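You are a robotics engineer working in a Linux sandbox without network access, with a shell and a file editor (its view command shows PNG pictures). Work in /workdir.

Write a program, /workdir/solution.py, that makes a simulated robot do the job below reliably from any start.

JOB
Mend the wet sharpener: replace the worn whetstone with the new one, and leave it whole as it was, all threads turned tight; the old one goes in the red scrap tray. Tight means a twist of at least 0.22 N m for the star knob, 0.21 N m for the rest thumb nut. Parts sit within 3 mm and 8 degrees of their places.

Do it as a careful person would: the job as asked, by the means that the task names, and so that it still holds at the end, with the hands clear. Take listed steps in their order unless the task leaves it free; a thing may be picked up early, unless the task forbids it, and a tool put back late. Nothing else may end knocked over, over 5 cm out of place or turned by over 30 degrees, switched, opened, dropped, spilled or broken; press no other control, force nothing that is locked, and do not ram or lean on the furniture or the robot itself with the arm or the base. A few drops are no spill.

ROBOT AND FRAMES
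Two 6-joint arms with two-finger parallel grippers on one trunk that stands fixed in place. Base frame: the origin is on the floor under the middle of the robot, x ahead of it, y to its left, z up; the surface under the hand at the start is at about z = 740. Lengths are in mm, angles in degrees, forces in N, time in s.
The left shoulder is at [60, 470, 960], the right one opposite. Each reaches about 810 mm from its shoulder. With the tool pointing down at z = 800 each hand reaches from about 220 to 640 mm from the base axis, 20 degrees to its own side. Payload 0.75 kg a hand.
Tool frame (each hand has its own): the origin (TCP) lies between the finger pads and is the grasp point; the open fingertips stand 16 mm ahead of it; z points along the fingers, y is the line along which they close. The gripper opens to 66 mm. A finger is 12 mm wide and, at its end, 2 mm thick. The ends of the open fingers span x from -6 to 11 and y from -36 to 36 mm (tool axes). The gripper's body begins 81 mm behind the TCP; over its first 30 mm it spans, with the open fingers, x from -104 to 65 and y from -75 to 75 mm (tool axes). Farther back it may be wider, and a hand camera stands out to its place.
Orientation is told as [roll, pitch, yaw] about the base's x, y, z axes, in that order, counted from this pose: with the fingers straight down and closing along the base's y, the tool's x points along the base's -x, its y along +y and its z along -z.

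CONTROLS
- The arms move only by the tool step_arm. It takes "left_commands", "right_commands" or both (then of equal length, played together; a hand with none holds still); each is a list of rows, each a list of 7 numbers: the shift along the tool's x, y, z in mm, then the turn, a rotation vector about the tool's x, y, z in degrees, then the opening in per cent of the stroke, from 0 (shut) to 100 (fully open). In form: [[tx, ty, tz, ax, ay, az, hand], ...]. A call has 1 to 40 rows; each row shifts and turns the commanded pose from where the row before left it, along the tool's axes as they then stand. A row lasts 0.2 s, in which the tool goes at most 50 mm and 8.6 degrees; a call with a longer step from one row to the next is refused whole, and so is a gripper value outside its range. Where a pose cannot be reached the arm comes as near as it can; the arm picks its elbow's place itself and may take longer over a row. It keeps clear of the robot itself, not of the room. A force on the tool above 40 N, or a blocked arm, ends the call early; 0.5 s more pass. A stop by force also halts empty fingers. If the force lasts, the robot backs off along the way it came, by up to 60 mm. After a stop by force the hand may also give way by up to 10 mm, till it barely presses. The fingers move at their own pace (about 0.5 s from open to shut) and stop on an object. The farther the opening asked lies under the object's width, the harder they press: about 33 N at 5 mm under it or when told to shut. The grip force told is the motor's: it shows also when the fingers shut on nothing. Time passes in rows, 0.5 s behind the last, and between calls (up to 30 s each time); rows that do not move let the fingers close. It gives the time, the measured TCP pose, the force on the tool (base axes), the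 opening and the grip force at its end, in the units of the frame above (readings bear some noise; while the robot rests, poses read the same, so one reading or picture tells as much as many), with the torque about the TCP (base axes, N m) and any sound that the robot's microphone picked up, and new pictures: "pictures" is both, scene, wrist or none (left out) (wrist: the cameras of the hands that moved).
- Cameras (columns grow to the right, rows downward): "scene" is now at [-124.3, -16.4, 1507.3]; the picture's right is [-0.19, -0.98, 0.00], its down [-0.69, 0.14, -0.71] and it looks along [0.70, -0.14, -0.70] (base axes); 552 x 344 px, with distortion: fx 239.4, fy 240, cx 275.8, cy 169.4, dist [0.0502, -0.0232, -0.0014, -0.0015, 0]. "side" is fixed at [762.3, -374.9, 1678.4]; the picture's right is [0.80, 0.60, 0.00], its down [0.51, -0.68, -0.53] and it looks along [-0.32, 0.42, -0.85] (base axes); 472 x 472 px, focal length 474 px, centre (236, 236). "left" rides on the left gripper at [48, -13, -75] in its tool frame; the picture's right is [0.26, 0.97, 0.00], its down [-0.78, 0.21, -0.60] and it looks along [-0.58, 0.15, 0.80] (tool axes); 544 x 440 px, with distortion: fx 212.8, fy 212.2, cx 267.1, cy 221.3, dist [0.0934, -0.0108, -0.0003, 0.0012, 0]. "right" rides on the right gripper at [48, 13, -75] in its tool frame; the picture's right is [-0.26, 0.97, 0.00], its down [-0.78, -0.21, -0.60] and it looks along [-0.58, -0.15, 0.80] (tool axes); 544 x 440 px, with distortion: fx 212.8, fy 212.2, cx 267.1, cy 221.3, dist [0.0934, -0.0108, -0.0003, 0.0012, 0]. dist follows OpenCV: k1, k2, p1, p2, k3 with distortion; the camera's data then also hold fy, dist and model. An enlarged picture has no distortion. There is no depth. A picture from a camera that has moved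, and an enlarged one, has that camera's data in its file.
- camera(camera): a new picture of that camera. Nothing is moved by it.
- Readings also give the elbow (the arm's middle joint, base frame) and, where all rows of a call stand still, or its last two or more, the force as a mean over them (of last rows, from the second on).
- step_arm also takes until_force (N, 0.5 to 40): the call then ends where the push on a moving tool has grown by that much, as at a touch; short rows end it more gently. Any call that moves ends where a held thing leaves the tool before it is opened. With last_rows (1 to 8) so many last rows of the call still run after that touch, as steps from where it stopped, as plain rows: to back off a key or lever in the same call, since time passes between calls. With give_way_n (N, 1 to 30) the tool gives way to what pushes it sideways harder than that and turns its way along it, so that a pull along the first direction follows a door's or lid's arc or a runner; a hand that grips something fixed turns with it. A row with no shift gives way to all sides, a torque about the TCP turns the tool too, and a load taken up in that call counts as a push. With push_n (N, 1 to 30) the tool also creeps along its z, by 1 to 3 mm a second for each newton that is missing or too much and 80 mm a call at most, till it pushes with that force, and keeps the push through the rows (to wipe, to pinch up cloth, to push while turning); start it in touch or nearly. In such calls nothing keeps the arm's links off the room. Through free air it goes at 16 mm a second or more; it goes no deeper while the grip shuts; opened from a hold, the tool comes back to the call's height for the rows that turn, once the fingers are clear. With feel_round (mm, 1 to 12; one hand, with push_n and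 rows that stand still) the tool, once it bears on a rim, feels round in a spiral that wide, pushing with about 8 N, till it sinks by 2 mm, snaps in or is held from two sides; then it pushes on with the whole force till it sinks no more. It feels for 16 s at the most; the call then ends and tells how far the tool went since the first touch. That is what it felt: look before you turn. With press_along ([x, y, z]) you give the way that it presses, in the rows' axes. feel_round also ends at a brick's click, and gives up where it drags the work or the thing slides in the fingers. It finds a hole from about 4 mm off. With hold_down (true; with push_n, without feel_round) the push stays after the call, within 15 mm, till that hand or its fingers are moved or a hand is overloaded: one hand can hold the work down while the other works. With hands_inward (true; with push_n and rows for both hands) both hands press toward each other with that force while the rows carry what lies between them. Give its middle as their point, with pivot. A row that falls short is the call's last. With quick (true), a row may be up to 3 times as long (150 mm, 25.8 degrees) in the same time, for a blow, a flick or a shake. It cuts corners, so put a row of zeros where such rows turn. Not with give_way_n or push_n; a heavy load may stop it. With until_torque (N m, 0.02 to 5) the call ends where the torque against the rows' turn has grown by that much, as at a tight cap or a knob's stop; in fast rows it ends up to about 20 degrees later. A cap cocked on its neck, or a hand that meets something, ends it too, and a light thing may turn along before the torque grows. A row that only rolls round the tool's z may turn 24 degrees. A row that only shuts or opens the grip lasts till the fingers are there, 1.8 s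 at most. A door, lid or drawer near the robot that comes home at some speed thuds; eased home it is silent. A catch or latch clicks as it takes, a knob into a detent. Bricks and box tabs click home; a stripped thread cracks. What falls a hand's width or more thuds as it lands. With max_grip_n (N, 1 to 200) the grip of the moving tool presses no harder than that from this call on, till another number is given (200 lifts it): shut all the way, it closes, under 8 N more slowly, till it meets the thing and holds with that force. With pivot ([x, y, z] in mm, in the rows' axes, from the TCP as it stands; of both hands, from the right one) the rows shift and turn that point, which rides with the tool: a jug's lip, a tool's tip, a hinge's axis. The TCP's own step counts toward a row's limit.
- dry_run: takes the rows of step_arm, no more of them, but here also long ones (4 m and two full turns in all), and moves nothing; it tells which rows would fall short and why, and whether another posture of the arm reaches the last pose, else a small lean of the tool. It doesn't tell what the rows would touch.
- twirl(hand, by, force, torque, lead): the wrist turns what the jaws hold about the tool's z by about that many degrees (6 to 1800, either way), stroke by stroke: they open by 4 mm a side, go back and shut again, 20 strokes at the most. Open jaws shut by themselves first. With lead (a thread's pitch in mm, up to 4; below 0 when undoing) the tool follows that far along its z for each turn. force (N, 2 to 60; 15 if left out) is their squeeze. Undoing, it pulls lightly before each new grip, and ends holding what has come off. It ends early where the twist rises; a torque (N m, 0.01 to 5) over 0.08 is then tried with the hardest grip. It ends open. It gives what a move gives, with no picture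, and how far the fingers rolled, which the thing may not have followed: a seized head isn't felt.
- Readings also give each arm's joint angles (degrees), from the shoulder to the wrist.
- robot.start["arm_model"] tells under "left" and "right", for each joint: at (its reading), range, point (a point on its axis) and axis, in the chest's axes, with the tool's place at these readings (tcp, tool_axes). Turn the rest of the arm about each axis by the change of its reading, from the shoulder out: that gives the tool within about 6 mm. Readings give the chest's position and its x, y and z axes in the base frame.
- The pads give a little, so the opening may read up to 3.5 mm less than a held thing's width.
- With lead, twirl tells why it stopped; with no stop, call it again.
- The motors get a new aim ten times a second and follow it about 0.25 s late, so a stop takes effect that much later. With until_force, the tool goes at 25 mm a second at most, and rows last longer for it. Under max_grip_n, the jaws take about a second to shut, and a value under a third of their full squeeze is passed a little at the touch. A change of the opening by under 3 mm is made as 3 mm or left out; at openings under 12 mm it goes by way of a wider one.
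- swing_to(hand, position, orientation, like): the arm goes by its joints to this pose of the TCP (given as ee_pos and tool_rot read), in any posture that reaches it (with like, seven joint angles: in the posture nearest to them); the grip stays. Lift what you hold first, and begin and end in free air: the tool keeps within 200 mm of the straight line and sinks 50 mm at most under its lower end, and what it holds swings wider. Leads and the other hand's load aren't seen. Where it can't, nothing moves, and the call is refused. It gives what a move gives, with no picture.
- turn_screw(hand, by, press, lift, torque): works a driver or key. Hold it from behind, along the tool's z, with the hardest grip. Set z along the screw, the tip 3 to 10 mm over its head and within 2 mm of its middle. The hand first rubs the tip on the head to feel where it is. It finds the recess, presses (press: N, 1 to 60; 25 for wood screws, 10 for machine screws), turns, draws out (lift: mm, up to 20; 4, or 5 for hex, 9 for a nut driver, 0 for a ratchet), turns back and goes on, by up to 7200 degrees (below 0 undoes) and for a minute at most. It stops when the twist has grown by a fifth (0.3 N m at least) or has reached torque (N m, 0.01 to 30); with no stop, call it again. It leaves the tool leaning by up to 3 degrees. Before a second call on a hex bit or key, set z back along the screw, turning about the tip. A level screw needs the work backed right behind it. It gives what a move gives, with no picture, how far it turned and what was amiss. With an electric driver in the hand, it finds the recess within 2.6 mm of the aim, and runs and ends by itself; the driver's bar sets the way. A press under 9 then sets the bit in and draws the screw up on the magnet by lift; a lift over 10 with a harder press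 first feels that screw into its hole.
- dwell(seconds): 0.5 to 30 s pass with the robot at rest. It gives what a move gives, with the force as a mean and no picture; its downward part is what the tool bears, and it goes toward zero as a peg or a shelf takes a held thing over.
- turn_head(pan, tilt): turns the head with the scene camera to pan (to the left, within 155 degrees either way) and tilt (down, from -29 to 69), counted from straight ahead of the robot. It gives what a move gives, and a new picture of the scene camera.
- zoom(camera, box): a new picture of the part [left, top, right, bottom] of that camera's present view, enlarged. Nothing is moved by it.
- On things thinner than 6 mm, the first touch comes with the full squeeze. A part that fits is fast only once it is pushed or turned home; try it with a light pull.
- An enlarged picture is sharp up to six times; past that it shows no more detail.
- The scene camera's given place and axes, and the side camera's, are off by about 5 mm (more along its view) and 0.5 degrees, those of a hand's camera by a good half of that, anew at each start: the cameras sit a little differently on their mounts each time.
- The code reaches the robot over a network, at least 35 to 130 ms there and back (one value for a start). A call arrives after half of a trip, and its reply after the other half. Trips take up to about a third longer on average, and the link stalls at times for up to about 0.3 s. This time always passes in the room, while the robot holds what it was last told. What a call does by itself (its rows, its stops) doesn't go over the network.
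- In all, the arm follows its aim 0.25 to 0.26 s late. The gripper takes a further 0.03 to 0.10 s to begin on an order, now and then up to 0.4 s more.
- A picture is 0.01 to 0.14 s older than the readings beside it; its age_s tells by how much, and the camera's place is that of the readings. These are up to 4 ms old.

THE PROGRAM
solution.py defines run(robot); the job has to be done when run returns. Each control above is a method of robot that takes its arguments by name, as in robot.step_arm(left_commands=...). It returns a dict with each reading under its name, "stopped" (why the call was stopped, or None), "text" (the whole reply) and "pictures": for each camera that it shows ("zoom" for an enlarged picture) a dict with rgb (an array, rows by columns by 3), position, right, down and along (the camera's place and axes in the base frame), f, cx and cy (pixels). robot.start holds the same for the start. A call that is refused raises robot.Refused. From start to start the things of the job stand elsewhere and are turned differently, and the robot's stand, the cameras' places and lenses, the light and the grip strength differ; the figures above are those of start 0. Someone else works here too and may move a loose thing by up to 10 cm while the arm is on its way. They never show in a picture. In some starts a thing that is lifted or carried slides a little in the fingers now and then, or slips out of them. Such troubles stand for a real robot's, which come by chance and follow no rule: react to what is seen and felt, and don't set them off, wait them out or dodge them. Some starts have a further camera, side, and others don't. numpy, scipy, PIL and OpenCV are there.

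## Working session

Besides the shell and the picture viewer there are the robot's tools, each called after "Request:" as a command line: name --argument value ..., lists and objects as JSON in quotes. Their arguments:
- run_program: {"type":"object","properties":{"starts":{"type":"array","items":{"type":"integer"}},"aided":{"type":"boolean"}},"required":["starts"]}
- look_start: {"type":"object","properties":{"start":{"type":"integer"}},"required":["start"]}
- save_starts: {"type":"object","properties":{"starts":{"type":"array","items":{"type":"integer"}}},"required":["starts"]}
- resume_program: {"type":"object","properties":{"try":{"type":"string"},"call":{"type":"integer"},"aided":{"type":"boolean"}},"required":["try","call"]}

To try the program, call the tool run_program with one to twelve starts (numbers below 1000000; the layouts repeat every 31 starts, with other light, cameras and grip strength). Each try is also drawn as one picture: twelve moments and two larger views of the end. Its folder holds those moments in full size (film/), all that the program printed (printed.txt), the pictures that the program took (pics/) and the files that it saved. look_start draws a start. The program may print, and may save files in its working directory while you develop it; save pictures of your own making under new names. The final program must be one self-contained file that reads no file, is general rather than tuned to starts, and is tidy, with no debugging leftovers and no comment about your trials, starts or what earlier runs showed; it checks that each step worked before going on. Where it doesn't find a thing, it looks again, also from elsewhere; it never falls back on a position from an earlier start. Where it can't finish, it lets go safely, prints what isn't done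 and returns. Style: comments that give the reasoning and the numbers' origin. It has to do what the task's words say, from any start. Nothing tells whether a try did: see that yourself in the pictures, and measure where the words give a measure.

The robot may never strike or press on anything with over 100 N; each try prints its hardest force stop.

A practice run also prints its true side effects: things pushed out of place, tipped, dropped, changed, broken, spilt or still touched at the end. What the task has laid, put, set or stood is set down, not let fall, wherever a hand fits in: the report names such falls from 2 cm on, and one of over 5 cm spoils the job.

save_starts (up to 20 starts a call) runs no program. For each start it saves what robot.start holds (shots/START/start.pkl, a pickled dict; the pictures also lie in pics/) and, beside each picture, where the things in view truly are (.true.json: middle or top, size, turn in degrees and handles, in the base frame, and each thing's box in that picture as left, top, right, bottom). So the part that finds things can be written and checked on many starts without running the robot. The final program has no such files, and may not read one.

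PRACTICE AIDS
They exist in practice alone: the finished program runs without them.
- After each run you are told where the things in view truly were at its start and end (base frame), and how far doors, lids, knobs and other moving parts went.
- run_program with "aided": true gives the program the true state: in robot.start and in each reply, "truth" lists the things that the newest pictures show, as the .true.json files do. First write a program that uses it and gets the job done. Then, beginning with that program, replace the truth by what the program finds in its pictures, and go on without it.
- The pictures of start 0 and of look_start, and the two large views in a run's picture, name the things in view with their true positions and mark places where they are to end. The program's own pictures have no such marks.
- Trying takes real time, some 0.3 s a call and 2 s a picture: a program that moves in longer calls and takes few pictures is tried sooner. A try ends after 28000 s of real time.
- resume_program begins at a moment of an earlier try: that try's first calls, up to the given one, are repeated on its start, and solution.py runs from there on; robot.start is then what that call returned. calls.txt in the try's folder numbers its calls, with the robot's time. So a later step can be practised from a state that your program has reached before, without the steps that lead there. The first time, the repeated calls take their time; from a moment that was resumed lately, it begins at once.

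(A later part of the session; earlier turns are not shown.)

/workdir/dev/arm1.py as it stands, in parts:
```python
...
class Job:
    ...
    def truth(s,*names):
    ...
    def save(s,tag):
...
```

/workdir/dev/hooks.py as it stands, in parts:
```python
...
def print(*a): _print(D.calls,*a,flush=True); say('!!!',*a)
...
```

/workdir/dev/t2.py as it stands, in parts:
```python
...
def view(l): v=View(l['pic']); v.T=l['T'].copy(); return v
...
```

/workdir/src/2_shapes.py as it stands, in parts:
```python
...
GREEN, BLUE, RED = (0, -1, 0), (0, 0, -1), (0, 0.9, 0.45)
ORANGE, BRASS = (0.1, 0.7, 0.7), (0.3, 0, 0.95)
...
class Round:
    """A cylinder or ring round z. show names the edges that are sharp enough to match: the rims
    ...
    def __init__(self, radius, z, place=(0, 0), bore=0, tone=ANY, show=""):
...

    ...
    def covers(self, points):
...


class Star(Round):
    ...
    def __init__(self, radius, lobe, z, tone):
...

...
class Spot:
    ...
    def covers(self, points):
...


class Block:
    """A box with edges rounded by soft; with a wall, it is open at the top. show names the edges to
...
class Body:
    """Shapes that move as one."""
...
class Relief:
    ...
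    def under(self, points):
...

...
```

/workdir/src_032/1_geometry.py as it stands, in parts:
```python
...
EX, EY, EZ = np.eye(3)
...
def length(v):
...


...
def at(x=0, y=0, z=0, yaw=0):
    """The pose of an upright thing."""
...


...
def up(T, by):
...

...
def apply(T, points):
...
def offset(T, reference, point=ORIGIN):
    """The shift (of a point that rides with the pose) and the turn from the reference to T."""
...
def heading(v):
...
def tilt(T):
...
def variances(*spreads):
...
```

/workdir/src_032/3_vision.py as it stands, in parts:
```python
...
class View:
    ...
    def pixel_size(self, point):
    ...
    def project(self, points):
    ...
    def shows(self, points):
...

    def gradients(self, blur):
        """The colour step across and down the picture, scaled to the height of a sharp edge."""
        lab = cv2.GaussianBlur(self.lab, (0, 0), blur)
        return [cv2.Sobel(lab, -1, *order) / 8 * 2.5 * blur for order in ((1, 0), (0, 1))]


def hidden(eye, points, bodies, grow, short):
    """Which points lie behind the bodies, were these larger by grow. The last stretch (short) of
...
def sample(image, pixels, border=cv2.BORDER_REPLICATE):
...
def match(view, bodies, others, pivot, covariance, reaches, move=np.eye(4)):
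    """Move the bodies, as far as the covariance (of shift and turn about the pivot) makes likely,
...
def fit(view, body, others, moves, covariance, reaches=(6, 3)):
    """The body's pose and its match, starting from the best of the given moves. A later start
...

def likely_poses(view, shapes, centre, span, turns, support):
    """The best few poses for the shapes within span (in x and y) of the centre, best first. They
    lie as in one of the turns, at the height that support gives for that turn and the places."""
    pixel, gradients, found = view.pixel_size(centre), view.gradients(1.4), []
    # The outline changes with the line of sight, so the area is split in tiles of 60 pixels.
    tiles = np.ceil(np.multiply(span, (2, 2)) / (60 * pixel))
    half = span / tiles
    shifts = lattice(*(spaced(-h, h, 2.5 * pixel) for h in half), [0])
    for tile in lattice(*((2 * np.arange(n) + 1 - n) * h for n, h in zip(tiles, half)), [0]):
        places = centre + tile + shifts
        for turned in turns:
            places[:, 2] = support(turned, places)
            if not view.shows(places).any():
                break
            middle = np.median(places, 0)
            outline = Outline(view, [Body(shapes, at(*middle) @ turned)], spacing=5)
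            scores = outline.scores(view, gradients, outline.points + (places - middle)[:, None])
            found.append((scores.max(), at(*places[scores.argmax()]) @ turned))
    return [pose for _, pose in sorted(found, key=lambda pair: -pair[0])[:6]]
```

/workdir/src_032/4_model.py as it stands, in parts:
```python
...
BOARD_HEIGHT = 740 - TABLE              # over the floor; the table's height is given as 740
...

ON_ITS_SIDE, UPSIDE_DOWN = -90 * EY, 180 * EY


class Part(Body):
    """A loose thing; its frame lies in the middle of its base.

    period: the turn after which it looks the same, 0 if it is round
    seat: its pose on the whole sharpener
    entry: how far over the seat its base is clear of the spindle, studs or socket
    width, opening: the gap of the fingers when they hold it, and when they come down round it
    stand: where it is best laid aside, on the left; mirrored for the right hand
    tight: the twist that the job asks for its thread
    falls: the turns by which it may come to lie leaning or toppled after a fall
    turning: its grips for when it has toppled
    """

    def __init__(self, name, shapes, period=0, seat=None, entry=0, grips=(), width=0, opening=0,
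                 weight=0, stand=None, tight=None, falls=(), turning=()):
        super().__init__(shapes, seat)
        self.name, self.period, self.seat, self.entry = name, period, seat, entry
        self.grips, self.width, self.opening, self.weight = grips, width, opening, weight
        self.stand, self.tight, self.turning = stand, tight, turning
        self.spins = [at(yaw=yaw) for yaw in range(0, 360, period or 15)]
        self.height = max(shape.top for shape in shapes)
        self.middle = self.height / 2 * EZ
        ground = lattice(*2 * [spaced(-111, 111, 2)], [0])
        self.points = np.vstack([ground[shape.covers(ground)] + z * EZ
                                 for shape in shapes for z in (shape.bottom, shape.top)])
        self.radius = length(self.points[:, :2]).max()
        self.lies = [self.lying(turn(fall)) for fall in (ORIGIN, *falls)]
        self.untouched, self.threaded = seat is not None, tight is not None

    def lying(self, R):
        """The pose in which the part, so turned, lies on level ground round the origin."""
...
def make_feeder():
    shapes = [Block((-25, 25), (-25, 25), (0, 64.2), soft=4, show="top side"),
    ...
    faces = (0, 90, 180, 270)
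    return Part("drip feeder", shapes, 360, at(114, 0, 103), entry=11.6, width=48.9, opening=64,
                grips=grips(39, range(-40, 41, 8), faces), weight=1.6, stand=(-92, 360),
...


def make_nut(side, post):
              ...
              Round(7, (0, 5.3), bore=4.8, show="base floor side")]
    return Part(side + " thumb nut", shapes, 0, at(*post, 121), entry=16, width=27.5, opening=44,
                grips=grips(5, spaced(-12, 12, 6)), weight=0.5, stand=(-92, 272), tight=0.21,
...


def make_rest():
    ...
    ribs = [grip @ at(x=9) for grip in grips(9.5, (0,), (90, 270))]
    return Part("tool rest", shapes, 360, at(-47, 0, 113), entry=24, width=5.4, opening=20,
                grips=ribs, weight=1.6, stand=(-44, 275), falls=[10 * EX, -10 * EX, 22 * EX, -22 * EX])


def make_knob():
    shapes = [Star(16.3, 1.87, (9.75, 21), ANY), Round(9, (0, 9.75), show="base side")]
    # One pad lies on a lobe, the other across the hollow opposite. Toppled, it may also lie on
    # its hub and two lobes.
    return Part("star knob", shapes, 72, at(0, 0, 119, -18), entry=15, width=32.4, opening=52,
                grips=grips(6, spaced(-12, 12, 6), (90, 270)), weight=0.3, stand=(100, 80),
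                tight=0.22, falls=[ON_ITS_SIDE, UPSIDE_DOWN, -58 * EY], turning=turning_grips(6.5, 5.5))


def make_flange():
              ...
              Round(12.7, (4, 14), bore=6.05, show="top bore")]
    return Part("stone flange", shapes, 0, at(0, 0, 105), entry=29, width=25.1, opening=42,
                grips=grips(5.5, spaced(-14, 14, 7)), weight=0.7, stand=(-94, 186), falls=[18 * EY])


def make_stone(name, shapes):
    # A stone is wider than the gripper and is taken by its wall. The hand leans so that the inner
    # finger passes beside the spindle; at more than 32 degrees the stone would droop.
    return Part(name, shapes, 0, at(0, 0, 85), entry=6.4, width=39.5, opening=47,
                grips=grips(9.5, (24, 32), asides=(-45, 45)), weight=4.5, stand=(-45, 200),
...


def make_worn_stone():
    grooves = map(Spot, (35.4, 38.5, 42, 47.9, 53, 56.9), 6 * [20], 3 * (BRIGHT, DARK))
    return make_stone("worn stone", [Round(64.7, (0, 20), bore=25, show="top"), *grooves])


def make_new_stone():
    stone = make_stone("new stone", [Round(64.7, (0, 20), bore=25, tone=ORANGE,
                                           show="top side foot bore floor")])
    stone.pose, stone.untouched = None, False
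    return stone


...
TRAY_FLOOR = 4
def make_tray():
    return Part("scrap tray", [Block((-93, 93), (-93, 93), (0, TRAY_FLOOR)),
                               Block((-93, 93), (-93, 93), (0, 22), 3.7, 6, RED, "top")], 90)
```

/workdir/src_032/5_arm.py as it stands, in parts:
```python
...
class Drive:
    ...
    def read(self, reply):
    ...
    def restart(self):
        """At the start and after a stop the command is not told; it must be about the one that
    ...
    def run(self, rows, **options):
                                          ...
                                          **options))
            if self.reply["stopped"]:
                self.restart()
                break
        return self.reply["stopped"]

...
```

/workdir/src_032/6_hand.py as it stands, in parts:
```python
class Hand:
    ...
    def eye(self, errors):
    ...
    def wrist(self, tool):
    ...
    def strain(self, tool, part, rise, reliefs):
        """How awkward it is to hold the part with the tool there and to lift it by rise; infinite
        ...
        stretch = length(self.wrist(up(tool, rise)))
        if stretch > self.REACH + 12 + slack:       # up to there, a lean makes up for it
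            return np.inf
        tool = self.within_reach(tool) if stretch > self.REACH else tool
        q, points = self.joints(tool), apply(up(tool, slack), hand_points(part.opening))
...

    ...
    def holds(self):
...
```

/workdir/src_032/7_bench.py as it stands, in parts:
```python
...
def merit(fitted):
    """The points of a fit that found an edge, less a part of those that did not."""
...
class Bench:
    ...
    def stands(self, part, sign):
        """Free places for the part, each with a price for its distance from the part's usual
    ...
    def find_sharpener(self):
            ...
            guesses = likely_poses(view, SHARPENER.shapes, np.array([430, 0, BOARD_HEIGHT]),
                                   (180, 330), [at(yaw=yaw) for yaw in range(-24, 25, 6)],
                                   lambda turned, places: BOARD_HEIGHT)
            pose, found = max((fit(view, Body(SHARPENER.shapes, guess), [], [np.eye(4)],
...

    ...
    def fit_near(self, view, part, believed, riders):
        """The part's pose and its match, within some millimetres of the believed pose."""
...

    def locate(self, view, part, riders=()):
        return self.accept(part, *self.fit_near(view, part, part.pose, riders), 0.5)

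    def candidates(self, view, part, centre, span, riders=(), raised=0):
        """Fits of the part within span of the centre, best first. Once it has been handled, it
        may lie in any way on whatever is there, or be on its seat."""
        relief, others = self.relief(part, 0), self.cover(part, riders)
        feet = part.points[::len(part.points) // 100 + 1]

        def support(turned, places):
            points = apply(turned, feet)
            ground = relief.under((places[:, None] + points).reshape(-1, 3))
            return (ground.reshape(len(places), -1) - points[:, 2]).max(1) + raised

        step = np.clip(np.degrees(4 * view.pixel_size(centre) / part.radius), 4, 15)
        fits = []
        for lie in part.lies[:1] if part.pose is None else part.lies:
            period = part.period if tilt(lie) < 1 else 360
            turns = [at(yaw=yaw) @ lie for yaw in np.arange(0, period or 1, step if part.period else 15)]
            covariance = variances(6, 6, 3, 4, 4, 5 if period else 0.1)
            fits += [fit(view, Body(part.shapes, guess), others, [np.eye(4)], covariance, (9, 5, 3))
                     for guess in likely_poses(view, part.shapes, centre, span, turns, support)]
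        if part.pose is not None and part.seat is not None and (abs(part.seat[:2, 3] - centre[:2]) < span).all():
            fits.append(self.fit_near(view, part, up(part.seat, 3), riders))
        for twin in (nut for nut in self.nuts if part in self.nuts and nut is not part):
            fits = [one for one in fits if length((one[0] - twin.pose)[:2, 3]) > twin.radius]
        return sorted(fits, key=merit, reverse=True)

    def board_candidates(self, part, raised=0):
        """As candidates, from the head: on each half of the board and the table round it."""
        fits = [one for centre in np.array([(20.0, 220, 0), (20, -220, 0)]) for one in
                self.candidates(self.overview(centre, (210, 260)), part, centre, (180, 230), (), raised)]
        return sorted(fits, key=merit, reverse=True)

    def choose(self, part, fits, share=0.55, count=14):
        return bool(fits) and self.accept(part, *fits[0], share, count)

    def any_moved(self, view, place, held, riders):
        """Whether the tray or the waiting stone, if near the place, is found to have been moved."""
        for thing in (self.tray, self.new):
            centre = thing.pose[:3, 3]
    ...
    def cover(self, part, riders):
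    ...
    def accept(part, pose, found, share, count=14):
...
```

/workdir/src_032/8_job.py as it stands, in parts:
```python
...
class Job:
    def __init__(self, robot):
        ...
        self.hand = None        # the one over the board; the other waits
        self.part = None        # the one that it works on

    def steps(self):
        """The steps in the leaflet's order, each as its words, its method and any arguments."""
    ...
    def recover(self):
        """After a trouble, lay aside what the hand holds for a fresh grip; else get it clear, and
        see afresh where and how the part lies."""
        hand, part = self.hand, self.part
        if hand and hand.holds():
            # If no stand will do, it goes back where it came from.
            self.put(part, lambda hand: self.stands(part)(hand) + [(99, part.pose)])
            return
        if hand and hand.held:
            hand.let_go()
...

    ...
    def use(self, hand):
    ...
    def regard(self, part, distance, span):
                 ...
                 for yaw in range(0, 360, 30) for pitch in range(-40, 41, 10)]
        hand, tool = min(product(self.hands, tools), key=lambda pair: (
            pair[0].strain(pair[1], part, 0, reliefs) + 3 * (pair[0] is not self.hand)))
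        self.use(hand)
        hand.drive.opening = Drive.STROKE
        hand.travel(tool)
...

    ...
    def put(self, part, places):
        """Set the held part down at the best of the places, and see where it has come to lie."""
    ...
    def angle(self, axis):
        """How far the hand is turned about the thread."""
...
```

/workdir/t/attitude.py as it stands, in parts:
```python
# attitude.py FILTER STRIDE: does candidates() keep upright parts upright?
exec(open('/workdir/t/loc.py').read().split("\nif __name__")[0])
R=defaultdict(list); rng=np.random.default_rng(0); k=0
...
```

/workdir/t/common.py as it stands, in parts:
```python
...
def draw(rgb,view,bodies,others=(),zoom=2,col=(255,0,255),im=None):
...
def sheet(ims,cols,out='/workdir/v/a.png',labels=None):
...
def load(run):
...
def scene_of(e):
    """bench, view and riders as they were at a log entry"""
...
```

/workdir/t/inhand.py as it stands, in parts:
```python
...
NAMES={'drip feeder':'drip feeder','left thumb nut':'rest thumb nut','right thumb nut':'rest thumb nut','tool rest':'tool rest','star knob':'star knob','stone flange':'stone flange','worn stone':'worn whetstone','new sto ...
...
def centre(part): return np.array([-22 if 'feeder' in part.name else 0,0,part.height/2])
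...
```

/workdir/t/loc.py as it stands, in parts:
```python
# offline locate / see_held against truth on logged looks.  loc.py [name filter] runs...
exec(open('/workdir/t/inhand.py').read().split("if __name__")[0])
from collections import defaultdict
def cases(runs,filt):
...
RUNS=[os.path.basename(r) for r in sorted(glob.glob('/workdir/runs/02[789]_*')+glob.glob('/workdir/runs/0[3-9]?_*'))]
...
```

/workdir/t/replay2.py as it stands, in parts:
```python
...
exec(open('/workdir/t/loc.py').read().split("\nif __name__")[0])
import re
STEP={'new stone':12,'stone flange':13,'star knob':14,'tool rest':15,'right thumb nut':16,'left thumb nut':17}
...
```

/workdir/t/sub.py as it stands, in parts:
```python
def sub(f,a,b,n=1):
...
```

```bash
cd /workdir && cat /tmp/loc_knob.txt; cat t/sub.py; cat > /tmp/e1.py <<'EOF'
exec(open('/workdir/t/sub.py').read())
sub(3,'''    def gradients(self, blur):''','''    def coloured(self, points, colour):
        """Which points show a colour between these two corners in Lab."""
        lab = sample(self.lab, self.project(np.array(points, ndmin=3)))
        return ((colour[0] < lab) & (lab < colour[1])).all(-1)

    def gradients(self, blur):''')
sub(3,'''def likely_poses(view, shapes, centre, span, turns, support):
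    """The best few poses for the shapes within span (in x and y) of the centre, best first. They
    lie as in one of the turns, at the height that support gives for that turn and the places."""''',
'''def likely_poses(view, shapes, centre, span, turns, sift=lambda turned, places: places):
    """The best few poses for the shapes within span (in x and y) of the centre, best first. They
    lie as in one of the turns; sift tells at which of the places, and how high, they could."""''')
sub(3,'''        places = centre + tile + shifts
        for turned in turns:
            places[:, 2] = support(turned, places)
            if not view.shows(places).any():
                break
            middle''','''        for turned in turns if view.shows(centre + tile + shifts).any() else ():
            places = sift(turned, centre + tile + shifts)
            if not len(places):
                continue
            middle''')
sub(7,'''[at(yaw=yaw) for yaw in range(-24, 25, 6)],
                                   lambda turned, places: BOARD_HEIGHT)''','''[at(yaw=yaw) for yaw in range(-24, 25, 6)])''')
sub(4,'''ON_ITS_SIDE, UPSIDE_DOWN = -90 * EY, 180 * EY
''','''ON_ITS_SIDE, UPSIDE_DOWN = -90 * EY, 180 * EY
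# Ranges in Lab, wide enough for shade, sheen and the cameras' casts.
BLACKISH, GREYISH = ((0, -8, -12), (56, 8, 10)), ((25, -8, -12), (90, 8, 14))
PALE, PALE_OR_BLUE = ((50, -8, -12), (101, 8, 12)), ((35, -12, -60), (101, 14, 12))
YELLOWISH, REDDISH = ((10, -16, 14), (101, 14, 90)), ((20, 7, 8), (101, 70, 60))
''')
sub(4,'''    period: the turn after''','''    colour: the range in Lab that most of it shows
    period: the turn after''')
sub(4,'''    def __init__(self, name, shapes, period=0, seat=None, entry=0, grips=(), width=0, opening=0,
                 weight=0, stand=None, tight=None, falls=(), turning=()):
        super().__init__(shapes, seat)
        self.name, self.period, self.seat, self.entry = name, period, seat, entry
''','''    def __init__(self, name, shapes, colour, period=0, seat=None, entry=0, grips=(), width=0,
                 opening=0, weight=0, stand=None, tight=None, falls=(), turning=()):
        super().__init__(shapes, seat)
        self.name, self.colour, self.period = name, colour, period
        self.seat, self.entry = seat, entry
''')
sub(4,'''        self.radius = length(self.points[:, :2]).max()
''','''        self.radius = length(self.points[:, :2]).max()
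        inner = np.vstack([ground[shape.covers(ground)] + (shape.bottom + shape.top) / 2 * EZ
                           for shape in shapes])
        self.core = inner[np.random.default_rng(0).choice(len(inner), 30, replace=False)]
''')
sub(4,'"drip feeder", shapes, 360,','"drip feeder", shapes, PALE_OR_BLUE, 360,')
sub(4,'" thumb nut", shapes, 0,','" thumb nut", shapes, YELLOWISH, 0,')
sub(4,'"tool rest", shapes, 360,','"tool rest", shapes, PALE, 360,')
sub(4,'"star knob", shapes, 72,','"star knob", shapes, BLACKISH, 72,')
sub(4,'"stone flange", shapes, 0,','"stone flange", shapes, PALE, 0,')
sub(4,'def make_stone(name, shapes):','def make_stone(name, shapes, colour):')
sub(4,'Part(name, shapes, 0,','Part(name, shapes, colour, 0,')
sub(4,'''    return make_stone("worn stone", [Round(64.7, (0, 20), bore=25, show="top"), *grooves])''','''    shapes = [Round(64.7, (0, 20), bore=25, show="top"), *grooves]
    return make_stone("worn stone", shapes, GREYISH)''')
sub(4,'''    stone = make_stone("new stone", [Round(64.7, (0, 20), bore=25, tone=ORANGE,
                                           show="top side foot bore floor")])
''','''    shapes = [Round(64.7, (0, 20), bore=25, tone=ORANGE, show="top side foot bore floor")]
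    stone = make_stone("new stone", shapes, REDDISH)
''')
sub(4,'''    return Part("scrap tray", [Block((-93, 93), (-93, 93), (0, TRAY_FLOOR)),
                               Block((-93, 93), (-93, 93), (0, 22), 3.7, 6, RED, "top")], 90)''','''    shapes = [Block((-93, 93), (-93, 93), (0, TRAY_FLOOR)),
              Block((-93, 93), (-93, 93), (0, 22), 3.7, 6, RED, "top")]
    return Part("scrap tray", shapes, REDDISH, 90)''')
EOF
python3 /tmp/e1.py
cat > t/col.py <<'EOF'
# fill of parts where they truly are
exec(open('/workdir/t/loc.py').read().split("\nif __name__")[0])
R=defaultdict(list)
for run in RUNS[::int(sys.argv[1])]:
    for k,e in enumerate(load(run)):
        if not e['truth']: continue
        names=[s[0] for s in e.get('seen',[]) if s[2]]
        if e['kind']=='look' and not names: continue
        b,v,Q,riders=scene_of(e)
        for name,p in Q.items():
            if p.pose is None or name==e.get('held') or e['kind']=='look' and name not in names: continue
            if e['kind']=='look': p.pose=[s[1] for s in e['seen'] if s[0]==name and s[2]][-1]
            c,t=truth(e,p,p.pose)
            if c is None or length(c-apply(p.pose,centre(p)))>3: continue
            pts=apply(p.pose,p.core); n=len(pts)
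            pts=pts[v.shows(pts)&~hidden(v.eye,pts,b.cover(p,riders),1,5)]
            if len(pts)<5: continue
            R[name.replace('left ','').replace('right ',''),e['kind']].append((v.coloured(pts,p.colour).mean(),len(pts),run,e['call']))
for k,r in sorted(R.items()):
    m=np.array([x[:2] for x in r]); print(k,len(m),np.percentile(m[:,0],[0,1,5,10,50]),'n',np.percentile(m[:,1],[0,10,50]),[(round(x[0],2),x[2][:3]+x[2][-2:],x[3]) for x in sorted(r)[:3]])
EOF
time OMP_NUM_THREADS=1 python3 t/col.py 1
```

```text
star knob seat       n 250 fail 0 mean [ 0.03 -0.06  0.32] sd [0.18 0.18 0.47] max [0.9 0.8 2.2] share min 0.82 med 0.94 tilt 0.0
star knob stand      n 138 fail 0 mean [ 0.57 -0.13 -0.5 ] sd [0.31 0.41 0.13] max [1.3 0.9 0.8] share min 0.77 med 0.92 tilt 0.0
def sub(f,a,b,n=1):
    import glob
    f=glob.glob(f'/workdir/src/{f}_*.py')[0] if isinstance(f,int) else f
    s=open(f).read(); assert s.count(a)>=1,(f,a); assert n!=1 or s.count(a)==1,('many',f,a); open(f,'w').write(s.replace(a,b))
('drip feeder', 'look') 223 [0.3  0.37 0.5  0.61 0.97] n [18. 30. 30.] [(np.float64(0.3), '03268', 63), (np.float64(0.37), '03041', 32), (np.float64(0.37), '03272', 32)]
('drip feeder', 'zoom') 232 [1. 1. 1. 1. 1.] n [30. 30. 30.] [(np.float64(1.0), '027t0', 4), (np.float64(1.0), '027t0', 5), (np.float64(1.0), '027t0', 6)]
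('new stone', 'look') 144 [0.59 0.86 0.88 0.89 0.95] n [ 6. 15. 20.] [(np.float64(0.59), '03049', 368), (np.float64(0.86), '03161', 431), (np.float64(0.87), '03045', 459)]
('new stone', 'zoom') 9 [1. 1. 1. 1. 1.] n [10.  10.8 30. ] [(np.float64(1.0), '029t9', 754), (np.float64(1.0), '029t9', 753), (np.float64(1.0), '03266', 306)]
('scrap tray', 'look') 70 [0.43 0.52 0.68 0.75 0.94] n [ 5.  8. 12.] [(np.float64(0.43), '03158', 226), (np.float64(0.56), '03161', 130), (np.float64(0.62), '03036', 44)]
('scrap tray', 'zoom') 33 [0.83 0.83 0.85 0.87 0.9 ] n [18. 30. 30.] [(np.float64(0.83), '029t9', 754), (np.float64(0.83), '03266', 335), (np.float64(0.87), '03036', 8)]
('star knob', 'look') 356 [0.87 0.95 0.97 1.   1.  ] n [25. 25. 30.] [(np.float64(0.87), '03049', 346), (np.float64(0.93), '03041', 514), (np.float64(0.93), '03161', 517)]
('star knob', 'zoom') 244 [0.92 0.93 0.96 0.96 0.96] n [26. 26. 28.] [(np.float64(0.92), '029t9', 753), (np.float64(0.92), '029t9', 754), (np.float64(0.93), '03037', 6)]
('stone flange', 'look') 200 [0.   0.33 0.52 0.58 0.8 ] n [19. 21. 26.] [(np.float64(0.0), '03265', 409), (np.float64(0.04), '03265', 413), (np.float64(0.33), '029t7', 447)]
('stone flange', 'zoom') 246 [0.87 0.87 0.87 0.88 1.  ] n [11. 12. 14.] [(np.float64(0.87), '029t1', 4), (np.float64(0.87), '03037', 4), (np.float64(0.87), '03154', 4)]
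('thumb nut', 'look') 738 [0.33 0.84 0.9  0.93 0.97] n [15. 28. 29.] [(np.float64(0.33), '03268', 312), (np.float64(0.43), '03274', 236), (np.float64(0.47), '03268', 353)]
('thumb nut', 'zoom') 286 [0.17 0.17 1.   1.   1.  ] n [26. 26. 26.] [(np.float64(0.17), '03266', 307), (np.float64(0.17), '03266', 317), (np.float64(0.17), '03266', 323)]
('tool rest', 'look') 209 [0.67 0.67 0.7  0.7  0.9 ] n [18. 21. 24.] [(np.float64(0.67), '027t7', 246), (np.float64(0.67), '029t7', 215), (np.float64(0.67), '03051', 224)]
('tool rest', 'zoom') 235 [0.83 0.89 0.92 0.94 1.  ] n [17. 18. 19.] [(np.float64(0.83), '03033', 6), (np.float64(0.83), '03033', 8), (np.float64(0.89), '03033', 5)]
('worn stone', 'look') 124 [0.62 0.63 0.71 0.75 0.87] n [13. 14. 17.] [(np.float64(0.62), '027t7', 420), (np.float64(0.62), '027t7', 433), (np.float64(0.67), '027t7', 386)]
('worn stone', 'zoom') 245 [0.9  0.94 0.95 0.95 1.  ] n [13. 15. 20.] [(np.float64(0.9), '03164', 4), (np.float64(0.93), '03033', 5), (np.float64(0.93), '03033', 7)]
real	2m16.637s
user	2m15.959s
sys	0m4.445s
```

```bash
cd /workdir && OMP_NUM_THREADS=1 python3 t/crops.py "right thumb nut" 35 032_start68 305 312 353 032_start74 236 032_start66 307 && cp v/a.png v/b.png && OMP_NUM_THREADS=1 python3 t/crops.py "stone flange" 50 032_start65 409 413 029_start7 447 && python3 -c "
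from PIL import Image
a=Image.open('v/a.png');b=Image.open('v/b.png');W=Image.new('RGB',(1500,600));W.paste(b,(0,0));W.paste(a,(0,300));W.save('v/a.png')"
```

```text
(no output)
```

View /workdir/v/a.png

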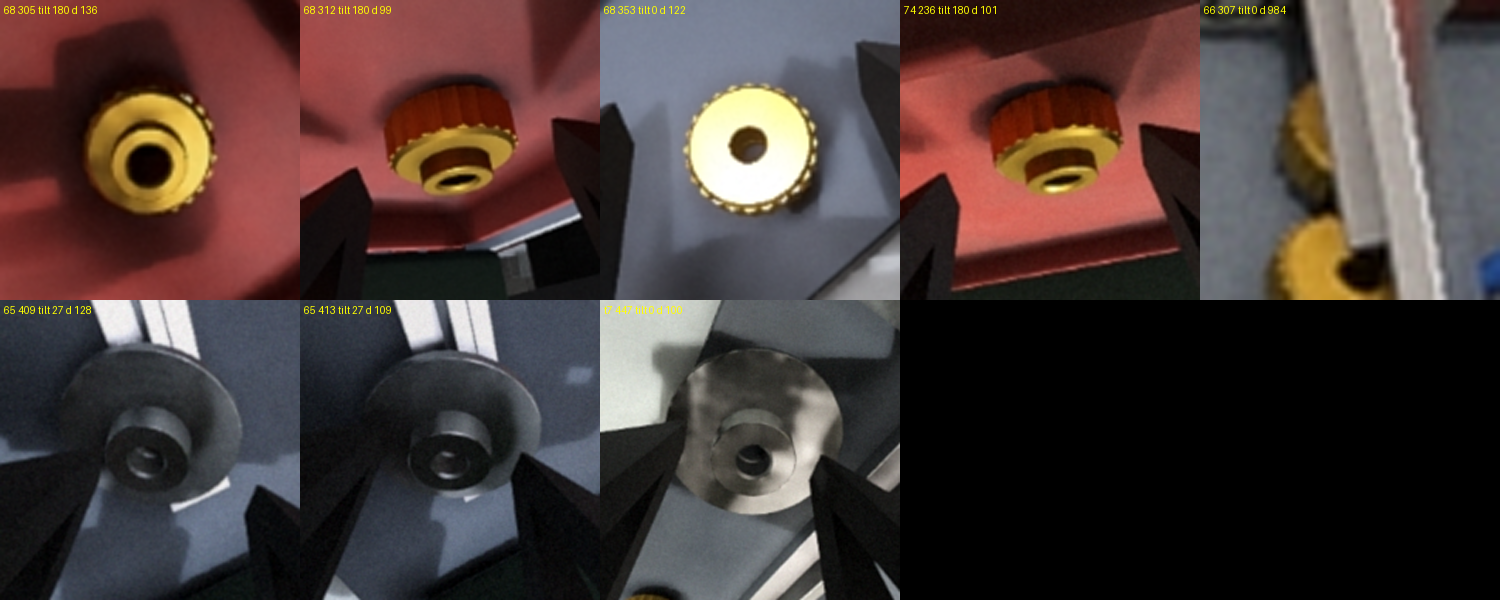

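```bash
cd /workdir && cat > /tmp/e2.py <<'EOF'
exec(open('/workdir/t/sub.py').read())
sub(4,'''# Ranges in Lab, wide enough for shade, sheen and the cameras' casts.
BLACKISH, GREYISH = ((0, -8, -12), (56, 8, 10)), ((25, -8, -12), (90, 8, 14))
PALE, PALE_OR_BLUE = ((50, -8, -12), (101, 8, 12)), ((35, -12, -60), (101, 14, 12))
YELLOWISH, REDDISH = ((10, -16, 14), (101, 14, 90)), ((20, 7, 8), (101, 70, 60))
''','''
# A range in Lab, wide enough for shade and the cameras' casts, and the least share of a part that
# shows it. Brass mirrors much of what is round it.
Colour = namedtuple("Colour", "low high share")
BLACKISH = Colour((0, -8, -12), (56, 8, 10), 0.8)
GREY_OR_BLUE = Colour((12, -10, -60), (101, 14, 14), 0.4)
YELLOWISH = Colour((10, -16, 14), (101, 14, 90), 0.25)
REDDISH = Colour((20, 7, 8), (101, 70, 60), 0.35)
''')
sub(4,'shapes, PALE_OR_BLUE,','shapes, GREY_OR_BLUE,')
sub(4,'shapes, PALE,','shapes, GREY_OR_BLUE,',2)
sub(4,'shapes, GREYISH)','shapes, GREY_OR_BLUE)')
sub(4,'''    colour: the range in Lab that most of it shows
''','')
sub(3,'''        """Which points show a colour between these two corners in Lab."""
        lab = sample(self.lab, self.project(np.array(points, ndmin=3)))
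        return ((colour[0] < lab) & (lab < colour[1])).all(-1)''','''        """For each row of points, the share that shows the colour."""
        lab = sample(self.lab, self.project(points))
        return ((colour.low < lab) & (lab < colour.high)).all(-1).mean(-1)''')
sub(4,'''falls=[ON_ITS_SIDE, UPSIDE_DOWN, -58 * EY], turning''','''falls=[-angle * EY for angle in (22, 45, 90, 135, 180)], turning''')
sub(4,'''    # One pad lies on a lobe, the other across the hollow opposite. Toppled, it may also lie on
    # its hub and two lobes.''','''    # One pad lies on a lobe, the other across the hollow opposite. On its hub and two lobes it
    # leans by 45 degrees, and against other things by any angle.''')
old=open('/workdir/src/7_bench.py').read()
a=old.index('    def locate('); b=old.index('    def board_candidates')
sub(7,old[a:b],'''    def locate(self, view, part, riders=()):
        pose, found = self.fit_near(view, part, part.pose, riders)
        return self.has_colour(view, part, pose, riders) and self.accept(part, pose, found, 0.5)

    def has_colour(self, view, part, pose, riders):
        """Edges alone can be had by chance, as among the worn stone's grooves."""
        points = apply(pose, part.core)
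        points = points[view.shows(points) & ~hidden(view.eye, points, self.cover(part, riders), 1, 5)]
        return len(points) > 2 and view.coloured(points[None], part.colour)[0] >= part.colour.share

    def candidates(self, view, part, centre, span, riders=(), raised=0):
        """Fits of the part within span of the centre, best first. Once it has been handled, it
        may lie in any way on whatever is there, or be on its seat."""
        relief, others = self.relief(part, 0), self.cover(part, riders)
        feet = part.points[::len(part.points) // 100 + 1]

        def sift(turned, places):
            points = apply(turned, feet)
            ground = relief.under((places[:, None] + points).reshape(-1, 3))
            places[:, 2] = (ground.reshape(len(places), -1) - points[:, 2]).max(1) + raised
            # It cannot hang on a post or an edge with nothing under its middle.
            borne = places[:, 2] - relief.under(places) < raised + 3 + part.radius / 4
            share = view.coloured(places[:, None] + apply(turned, part.core), part.colour)
            return places[borne & (share > 0.7 * part.colour.share)]

        step = np.clip(np.degrees(4 * view.pixel_size(centre) / part.radius), 4, 15)
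        fits = []
        for lie in part.lies:
            # From afar, a lean hardly shows.
            if tilt(lie) > 1 and (part.pose is None or max(span) > 50 and tilt(lie) < 25):
                continue
            turns = [at(yaw=yaw) @ lie for yaw in self.yaws(part, lie, step)]
            covariance = variances(6, 6, 3, 5, 5, 5 if len(turns) > 1 else 0.1)
            fits += [fit(view, Body(part.shapes, guess), others, [np.eye(4)], covariance, (9, 5, 3))
                     for guess in likely_poses(view, part.shapes, centre, span, turns, sift)]
        if part.seat is not None and (abs(part.seat[:2, 3] - centre[:2]) < span).all():
            fits.append(self.fit_near(view, part, up(part.seat, 3), riders))
        for twin in (nut for nut in self.nuts if part in self.nuts and nut is not part):
            fits = [one for one in fits if length((one[0] - twin.pose)[:2, 3]) > twin.radius]
        fits = [one for one in fits if self.has_colour(view, part, one[0], riders)]
        return sorted(fits, key=merit, reverse=True)

    def yaws(self, part, lie, step):
        """The ways that the part may point when it lies like that."""
        if part is self.rest:       # both ends look alike; it is taken to have turned least
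            return heading(part.pose[:, 0]) + np.arange(-90, 90, step)
        period = part.period if tilt(lie) < 1 else 360
        return np.arange(0, period or 1, step if part.period else 15)

''')
# arm: out of reach is a stop
sub(5,'''            if self.reply["stopped"]:
                self.restart()
                break
        return self.reply["stopped"]''','''            stopped = self.reply["stopped"] or "out of reach" in self.reply["text"] and "out of reach"
            if stopped:
                self.restart()
                return stopped''')
sub(6,'''        if stretch > self.REACH + 12 + slack:       # up to there, a lean makes up for it
            return np.inf
''','''        # A lean makes up for 12 mm of reach; near the base's axis the wrist would meet the trunk.
        if stretch > self.REACH + 12 + slack or length((self.wrist(tool) + self.arm.shoulder)[:2]) < 250:
            return np.inf
''')
sub(8,'''        hand, tool = min(product(self.hands, tools), key=lambda pair: (
            pair[0].strain(pair[1], part, 0, reliefs) + 3 * (pair[0] is not self.hand)))
        self.use(hand)
''','''        # A look that is repeated should be from elsewhere.
        price, hand, tool = min(
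            ((hand.strain(tool, part, 0, reliefs) + 3 * (hand is not self.hand)
              + 2 * sum(length(offset(tool, past).reshape(2, 3)).max() < 35 for past in self.looks),
              hand, tool) for hand, tool in product(self.hands, tools)), key=lambda choice: choice[0])
        if price == np.inf:
            return []
        self.use(hand)
        self.looks.append(tool)
''')
sub(8,'''        self.part = None        # the one that it works on
''','''        self.part = None        # the one that it works on
        self.looks = []         # the tool's poses from which a part has been sought
''')
sub(8,'''        """After a trouble, lay aside what the hand holds for a fresh grip; else get it clear, and
        see afresh where and how the part lies."""
        hand, part = self.hand, self.part
        if hand and hand.holds():
            # If no stand will do, it goes back where it came from.
            self.put(part, lambda hand: self.stands(part)(hand) + [(99, part.pose)])
            return
        if hand and hand.held:''','''        """After a trouble, lay aside what the hand holds for a fresh grip, get the hand clear, and
        see afresh where and how the part lies."""
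        hand, part = self.hand, self.part
        if hand and hand.holds():
            # If no stand will do, it goes back where it came from.
            self.put(part, lambda hand: self.stands(part)(hand) + [(99, part.pose)])
        elif hand and hand.held:''')
EOF
python3 /tmp/e2.py; cat > t/srch.py <<'EOF'
# srch.py NAME: replays the candidates() calls of run 032 and later
exec(open('/workdir/t/inhand.py').read().split("if __name__")[0])
import re
for f in sorted(glob.glob('/workdir/runs/'+(sys.argv[2] if len(sys.argv)>2 else '032')+'*/dbg.txt')):
    run=f.split('/')[-2]; L=None; n=0
    for line in open(f):
        m=re.match(r'\s*(\d+)\s+cands (.*?) cpu',line)
        if not m or sys.argv[1] not in m[2] or int(m[1])<10: continue
        L=L or {e['call']:e for e in load(run)}; e=L[int(m[1])]; n+=1
        if n>int(os.environ.get('MAX',14)): break
        b,v,Q,riders=scene_of(e); p=Q[m[2]]
        T=[(t['centre']-e['origin'],t['tilt']) for t in e['truth'] if t['name']==NAMES[p.name] and 'centre' in t]
        if p in b.nuts: T=[t for t in T if length(t[0][:2]-[q for q in b.nuts if q is not p][0].pose[:2,3])>10]
        if e['kind']=='zoom': c=np.array([20,220*np.sign(apply(v.pose,900*EZ)[1]),0.]); span=(180,230); kind='head'
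        else:
            c=apply(p.pose,p.middle); c[2]=b.relief(p,6).under(c[None])[0]+p.middle[2]; d=length(e['tool'][:3,3]-c)
            kind='wide' if d>150 and (p.radius<60 or prev!='wide') else 'close'; span=2*[110 if kind=='wide' else 20]
        prev=kind
        t0=time.time(); fits=b.candidates(v,p,c,span,riders); seen=[]
        for pose,g in fits:
            if len(seen)<3 and not any(abs(pose[2,2]-q[2,2])<.3 and length((pose-q)[:3,3])<6 for q,_ in seen): seen.append((pose,g))
        out=[]
        for pose,g in seen:
            err=min([length(apply(pose,centre(p))-t[0]) for t in T],default=-1)
            out.append(f"({merit((pose,g)):.0f} {g.share:.2f} t{np.degrees(np.arccos(np.clip(pose[2,2],-1,1))):.0f} e{err:.0f})")
        print(run[-2:],m[1],kind,f'cpu {time.time()-t0:.0f}','true',[t[1] for t in T],'inspan',[bool((abs(t[0]-c)[:2]<span).all()) for t in T],*out,flush=True)
EOF
sed -i "s/^import re/import re; prev=None/" t/srch.py
(OMP_NUM_THREADS=1 python3 t/srch.py nut > /tmp/s_nut.txt 2>&1 &); MAX=30 OMP_NUM_THREADS=1 python3 t/srch.py knob
```

```text
68 495 wide cpu 6 true [20] inspan [True] (28 0.97 t3 e9) (22 0.82 t48 e10) (15 0.63 t46 e40)
68 497 close cpu 3 true [20] inspan [True] (44 0.84 t1 e8) (9 0.45 t0 e9)
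69 376 wide cpu 7 true [45] inspan [True] (34 0.88 t46 e4) (31 0.90 t39 e6) (29 0.97 t2 e7)
69 378 close cpu 3 true [45] inspan [True] (52 0.95 t25 e3) (47 0.86 t4 e5) (47 0.71 t138 e7)
70 374 wide cpu 6 true [90] inspan [True] (19 0.68 t89 e1) (19 0.64 t131 e188) (18 0.57 t88 e192)
70 376 close cpu 2 true [90] inspan [False] (41 0.70 t137 e233) (27 0.61 t88 e224) (26 0.61 t134 e236)
70 382 wide cpu 6 true [90] inspan [False] (22 0.64 t176 e307) (19 0.68 t46 e311) (19 0.57 t92 e303)
70 386 close cpu 2 true [90] inspan [False] (26 0.77 t1 e176) (25 0.55 t137 e203) (18 0.62 t25 e177)
70 388 close cpu 1 true [90] inspan [False]
70 393 wide cpu 5 true [90] inspan [False] (20 0.60 t90 e256) (17 0.56 t92 e254) (16 0.64 t88 e247)
70 400 wide cpu 0 true [90] inspan [False]
70 404 wide cpu 0 true [90] inspan [False]
70 407 wide cpu 0 true [90] inspan [False]
70 412 wide cpu 5 true [90] inspan [False] (24 0.64 t128 e339) (21 0.65 t129 e340) (19 0.67 t136 e427)
70 414 wide cpu 8 true [90] inspan [False] (25 0.66 t90 e331) (22 0.65 t130 e337) (7 0.36 t89 e331)
70 420 wide cpu 5 true [90] inspan [False] (24 0.62 t175 e236) (17 0.54 t86 e233) (17 0.59 t42 e376)
70 425 wide cpu 4 true [90] inspan [False] (15 0.49 t177 e332)
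70 430 wide cpu 0 true [90] inspan [False]
70 432 head cpu 19 true [90] inspan [False] (21 0.76 t138 e539) (18 0.60 t44 e515) (16 0.58 t43 e609)
70 433 head cpu 3 true [90] inspan [False] (15 0.52 t88 e250) (10 0.42 t91 e241) (10 0.41 t91 e272)
70 435 close cpu 2 true [90] inspan [False]
70 443 wide cpu 6 true [90] inspan [False] (18 0.56 t89 e325)
70 447 close cpu 1 true [90] inspan [False] (17 0.49 t129 e187)
70 452 wide cpu 6 true [90] inspan [False] (13 0.56 t93 e197) (11 0.70 t0 e146)
70 454 close cpu 3 true [90] inspan [False] (12 0.47 t43 e72) (12 0.45 t86 e79) (10 0.40 t2 e75)
70 459 wide cpu 5 true [90] inspan [True] (18 0.57 t132 e181) (10 0.47 t94 e5) (9 0.39 t177 e8)
70 461 close cpu 1 true [90] inspan [False] (9 0.44 t132 e179)
70 465 wide cpu 5 true [90] inspan [False] (10 0.43 t85 e194)
70 467 close cpu 2 true [90] inspan [False] (8 0.35 t91 e294)
70 472 wide cpu 5 true [90] inspan [False]
70 474 close cpu 2 true [90] inspan [False]
70 479 wide cpu 6 true [90] inspan [False] (21 0.62 t92 e323) (15 0.55 t89 e326) (8 0.38 t46 e328)
70 481 close cpu 2 true [90] inspan [False]
70 487 wide cpu 5 true [90] inspan [False] (19 0.59 t88 e231) (16 0.56 t93 e218)
72 425 wide cpu 5 true [52] inspan [True] (29 0.78 t138 e2) (20 0.76 t46 e6) (19 0.64 t2 e7)
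72 427 close cpu 2 true [52] inspan [False] (20 0.60 t42 e12) (20 0.51 t88 e24) (18 0.54 t92 e41)
72 439 wide cpu 5 true [52] inspan [True] (32 0.92 t48 e7) (24 0.87 t1 e8) (21 0.71 t83 e141)
72 441 close cpu 2 true [52] inspan [True] (34 0.68 t46 e5) (23 0.59 t22 e5) (18 0.61 t4 e8)
73 367 wide cpu 6 true [90] inspan [True] (28 0.71 t132 e4) (27 0.68 t177 e11) (24 0.69 t136 e128)
73 370 close cpu 2 true [90] inspan [False] (24 0.57 t42 e113) (23 0.54 t88 e112) (22 0.53 t93 e114)
73 373 close cpu 2 true [90] inspan [False] (14 0.46 t88 e55) (14 0.40 t176 e50) (10 0.41 t44 e33)
73 378 wide cpu 6 true [90] inspan [True] (34 0.80 t91 e5) (31 0.80 t132 e2) (27 0.68 t176 e10)
73 380 close cpu 2 true [90] inspan [False] (17 0.59 t25 e81) (12 0.46 t88 e84) (10 0.58 t46 e82)
73 385 wide cpu 5 true [90] inspan [True] (28 0.86 t136 e6) (26 0.80 t177 e9) (21 0.70 t91 e9)
73 387 close cpu 3 true [90] inspan [False] (23 0.66 t45 e136) (22 0.55 t91 e137) (19 0.52 t176 e139)
73 392 wide cpu 6 true [90] inspan [True] (15 0.89 t135 e12) (10 0.57 t178 e8)
73 395 close cpu 2 true [90] inspan [False]
73 397 close cpu 2 true [90] inspan [False] (25 0.59 t84 e155) (24 0.61 t81 e152) (14 0.41 t178 e152)
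73 400 close cpu 2 true [90] inspan [False] (15 0.46 t132 e152) (14 0.46 t49 e153)
73 407 wide cpu 6 true [90] inspan [False] (35 0.78 t135 e176) (28 0.71 t90 e174) (24 0.69 t43 e178)
73 409 close cpu 2 true [90] inspan [False]
73 420 wide cpu 6 true [90] inspan [False] (18 0.62 t87 e181) (17 0.56 t134 e196) (16 0.63 t44 e194)
73 422 close cpu 2 true [90] inspan [False] (38 0.74 t85 e193) (30 0.62 t138 e188) (27 0.56 t179 e185)
73 426 wide cpu 5 true [90] inspan [False]
73 428 close cpu 2 true [90] inspan [False] (27 0.57 t44 e211) (24 0.60 t1 e211) (23 0.53 t28 e206)
73 434 wide cpu 7 true [90] inspan [False] (18 0.57 t91 e225) (9 0.40 t178 e228) (9 0.44 t137 e229)
73 436 close cpu 2 true [90] inspan [False]
73 442 wide cpu 6 true [90] inspan [False] (25 0.74 t131 e177) (25 0.83 t46 e180) (21 0.67 t91 e177)
73 445 close cpu 2 true [90] inspan [False] (22 0.58 t82 e167) (13 0.45 t23 e164) (12 0.43 t87 e172)
73 450 wide cpu 5 true [90] inspan [False] (20 0.62 t91 e166) (20 0.62 t87 e167) (13 0.67 t1 e163)
73 452 close cpu 2 true [90] inspan [False] (17 0.53 t42 e156) (17 0.49 t97 e158)
73 456 wide cpu 6 true [90] inspan [False] (36 0.79 t137 e179) (21 0.67 t90 e176) (16 0.59 t132 e180)
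73 458 close cpu 2 true [90] inspan [False] (18 0.55 t46 e168) (16 0.52 t85 e168) (16 0.50 t87 e175)
73 463 wide cpu 6 true [90] inspan [False] (24 0.66 t90 e134) (18 0.57 t90 e169) (16 0.49 t177 e141)
73 466 close cpu 5 true [90] inspan [False] (32 0.66 t45 e175) (27 0.65 t46 e178) (24 0.55 t95 e179)
73 471 wide cpu 7 true [90] inspan [False] (2 0.38 t46 e212)
73 474 close cpu 2 true [90] inspan [False] (22 0.60 t44 e99) (17 0.53 t1 e97) (15 0.46 t90 e100)
73 478 wide cpu 5 true [90] inspan [True] (26 0.76 t180 e9) (24 0.81 t134 e5) (11 0.78 t3 e191)
76 385 wide cpu 7 true [138] inspan [True] (36 0.79 t134 e8) (29 0.71 t137 e8) (28 0.85 t44 e3)
76 387 close cpu 2 true [138] inspan [True] (49 0.81 t140 e1) (48 0.89 t24 e3) (37 0.65 t134 e8)
```

```bash
cd /workdir && cat /tmp/s_nut.txt | cut -c1-150 | head -90; cat > /tmp/fp2.py <<'EOF'
exec(open('/workdir/t/inhand.py').read().split("if __name__")[0])
ims=[];lab=[]
for run,calls in [('70',(376,382,386,412,432)),('73',(367,387,407,422,442,456,466)),('72',(427,441)),('68',(497,))]:
    L={e['call']:e for e in load('032_start'+run)}
    for k in calls:
        e=L[k]; b,v,Q,riders=scene_of(e); p=Q['star knob']
        if e['kind']=='zoom': c=np.array([20,220*np.sign(apply(v.pose,900*EZ)[1]),0.]); span=(180,230)
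        else:
            c=apply(p.pose,p.middle); c[2]=b.relief(p,6).under(c[None])[0]+p.middle[2]; span=2*[110 if length(e['tool'][:3,3]-c)>150 else 20]
        fits=b.candidates(v,p,c,span,riders)
        if k==367: fits=[f for f in fits if length((f[0]-fits[0][0])[:3,3])>50]
        p.pose,f=fits[0]; tc=apply(p.pose,p.middle)
        pts=apply(p.pose,p.core); col=sample(v.lab,v.project(pts[None]))[0]
        z=300/(110/v.pixel_size(tc)); im=draw(e['pic']['rgb'],v,[p],b.cover(p,riders),zoom=z); u=(v.project(tc)*z).round().astype(int); ims.append(np.ascontiguousarray(np.pad(im,((150,150),(150,150),(0,0)))[max(u[1],0):u[1]+300,max(u[0],0):u[0]+300])); lab.append(f"{run} {k} {f.share:.2f} {np.median(col,0).round()} z{tc[2]:.0f}")
sheet(ims,5,labels=lab)
EOF
OMP_NUM_THREADS=1 python3 /tmp/fp2.py
```

```text
65 152 wide cpu 2 true [0] inspan [True] (41 1.00 t1 e1) (33 0.74 t87 e8) (32 0.72 t87 e7)
65 154 close cpu 1 true [0] inspan [True] (37 0.82 t1 e1) (33 0.67 t84 e8) (33 0.67 t87 e7)
65 264 wide cpu 2 true [0] inspan [True] (41 1.00 t2 e1) (35 0.75 t89 e8) (32 0.72 t90 e8)
65 266 close cpu 0 true [0] inspan [True] (46 0.91 t1 e1) (38 0.70 t173 e1) (32 0.66 t91 e7)
66 156 wide cpu 2 true [0] inspan [True] (42 1.00 t1 e1) (32 0.72 t89 e8) (29 0.68 t177 e1)
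66 158 close cpu 1 true [0] inspan [True] (47 0.90 t0 e1) (29 0.60 t175 e4) (27 0.59 t85 e9)
66 272 wide cpu 2 true [0] inspan [True] (41 1.00 t2 e1) (36 0.77 t88 e8) (33 0.74 t85 e8)
66 274 close cpu 1 true [0] inspan [True] (33 0.76 t1 e0) (31 0.70 t83 e7) (28 0.61 t96 e5)
67 146 wide cpu 2 true [180] inspan [False] (32 1.00 t3 e1) (31 0.75 t175 e2) (24 0.67 t90 e8)
67 149 close cpu 1 true [180] inspan [True] (60 0.88 t178 e2) (45 0.89 t7 e2) (27 0.65 t84 e4)
67 314 wide cpu 1 true [90] inspan [False]
67 317 close cpu 0 true [90] inspan [False]
67 320 close cpu 0 true [90] inspan [False]
67 322 close cpu 0 true [90] inspan [False]
67 326 wide cpu 1 true [90] inspan [False]
67 329 close cpu 0 true [90] inspan [False]
67 332 close cpu 0 true [90] inspan [False]
67 337 wide cpu 2 true [90] inspan [False]
67 340 close cpu 0 true [90] inspan [False]
67 343 close cpu 0 true [90] inspan [False]
67 345 close cpu 0 true [90] inspan [False]
67 352 wide cpu 2 true [90] inspan [False]
68 221 wide cpu 2 true [0] inspan [True] (42 1.00 t2 e1) (36 0.76 t84 e7) (33 0.74 t87 e8)
68 223 close cpu 1 true [0] inspan [True] (43 0.86 t1 e1) (24 0.56 t99 e6) (20 0.56 t79 e7)
68 303 wide cpu 2 true [180] inspan [True] (40 1.00 t2 e1) (37 0.77 t177 e1) (29 0.70 t89 e7)
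68 305 close cpu 1 true [180] inspan [True] (59 0.86 t178 e1) (40 0.83 t8 e2) (37 0.77 t78 e5)
69 135 wide cpu 2 true [0] inspan [True] (41 1.00 t1 e1) (35 0.75 t91 e7) (32 0.72 t88 e8)
69 137 close cpu 1 true [0] inspan [True] (49 0.93 t0 e1) (34 0.67 t83 e8) (23 0.54 t174 e4)
69 230 wide cpu 2 true [0] inspan [True] (41 1.00 t2 e0) (32 0.72 t89 e8) (30 0.70 t88 e7)
69 232 close cpu 0 true [0] inspan [False] (40 0.90 t1 e1) (30 0.66 t84 e8) (26 0.60 t175 e4)
70 151 wide cpu 2 true [0] inspan [True] (41 1.00 t1 e1) (33 0.74 t87 e8) (28 0.67 t176 e1)
70 154 close cpu 0 true [0] inspan [False]
70 156 head cpu 7 true [0] inspan [True] (37 0.95 t2 e1) (32 0.71 t173 e7) (27 0.79 t89 e6)
70 157 head cpu 1 true [0] inspan [True]
70 160 close cpu 1 true [0] inspan [True] (40 0.84 t4 e1) (29 0.63 t91 e8) (29 0.61 t178 e3)
71 175 wide cpu 1 true [0] inspan [True] (41 1.00 t2 e0) (30 0.70 t89 e7) (28 0.67 t87 e8)
71 177 close cpu 0 true [0] inspan [True] (43 0.89 t3 e1) (27 0.59 t175 e3) (23 0.57 t86 e8)
71 284 wide cpu 2 true [0] inspan [True] (41 1.00 t1 e1) (38 0.79 t88 e8) (25 0.63 t177 e1)
71 286 close cpu 1 true [0] inspan [True] (46 0.89 t0 e1) (25 0.57 t95 e6) (25 0.63 t82 e7)
72 203 wide cpu 2 true [0] inspan [True] (41 1.00 t2 e1) (30 0.70 t85 e8) (29 0.69 t89 e7)
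72 206 close cpu 1 true [0] inspan [True] (36 0.80 t4 e2) (23 0.61 t82 e7) (20 0.51 t175 e4)
73 138 wide cpu 2 true [0] inspan [True] (42 0.81 t176 e2) (42 1.00 t0 e2) (36 0.77 t90 e8)
73 141 close cpu 1 true [0] inspan [True] (52 0.95 t1 e1) (41 0.71 t172 e2) (32 0.70 t81 e7)
74 141 wide cpu 2 true [0] inspan [True] (41 1.00 t0 e1) (35 0.75 t177 e1) (33 0.74 t88 e8)
74 143 close cpu 1 true [0] inspan [True] (45 0.88 t1 e1) (28 0.68 t76 e7) (25 0.56 t174 e5)
74 227 wide cpu 2 true [180] inspan [True] (40 1.00 t2 e1) (39 0.79 t176 e1) (30 0.79 t87 e6)
74 229 close cpu 1 true [180] inspan [True] (51 0.81 t178 e2) (39 0.82 t8 e2) (29 0.68 t84 e5)
75 212 wide cpu 2 true [0] inspan [True] (41 1.00 t2 e1) (38 0.79 t90 e8) (34 0.73 t174 e2)
75 214 close cpu 0 true [0] inspan [True] (42 0.87 t2 e2) (34 0.75 t81 e7) (31 0.65 t85 e8)
75 298 wide cpu 2 true [0] inspan [True] (41 1.00 t2 e1) (33 0.74 t87 e9) (33 0.74 t89 e8)
75 301 close cpu 1 true [0] inspan [True] (23 0.63 t1 e2) (21 0.58 t83 e8) (20 0.51 t177 e2)
76 229 wide cpu 2 true [0] inspan [True] (41 1.00 t1 e1) (35 0.75 t84 e8) (35 0.75 t88 e8)
76 231 close cpu 0 true [0] inspan [True] (47 0.93 t1 e1) (33 0.67 t83 e8) (28 0.69 t81 e7)
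```

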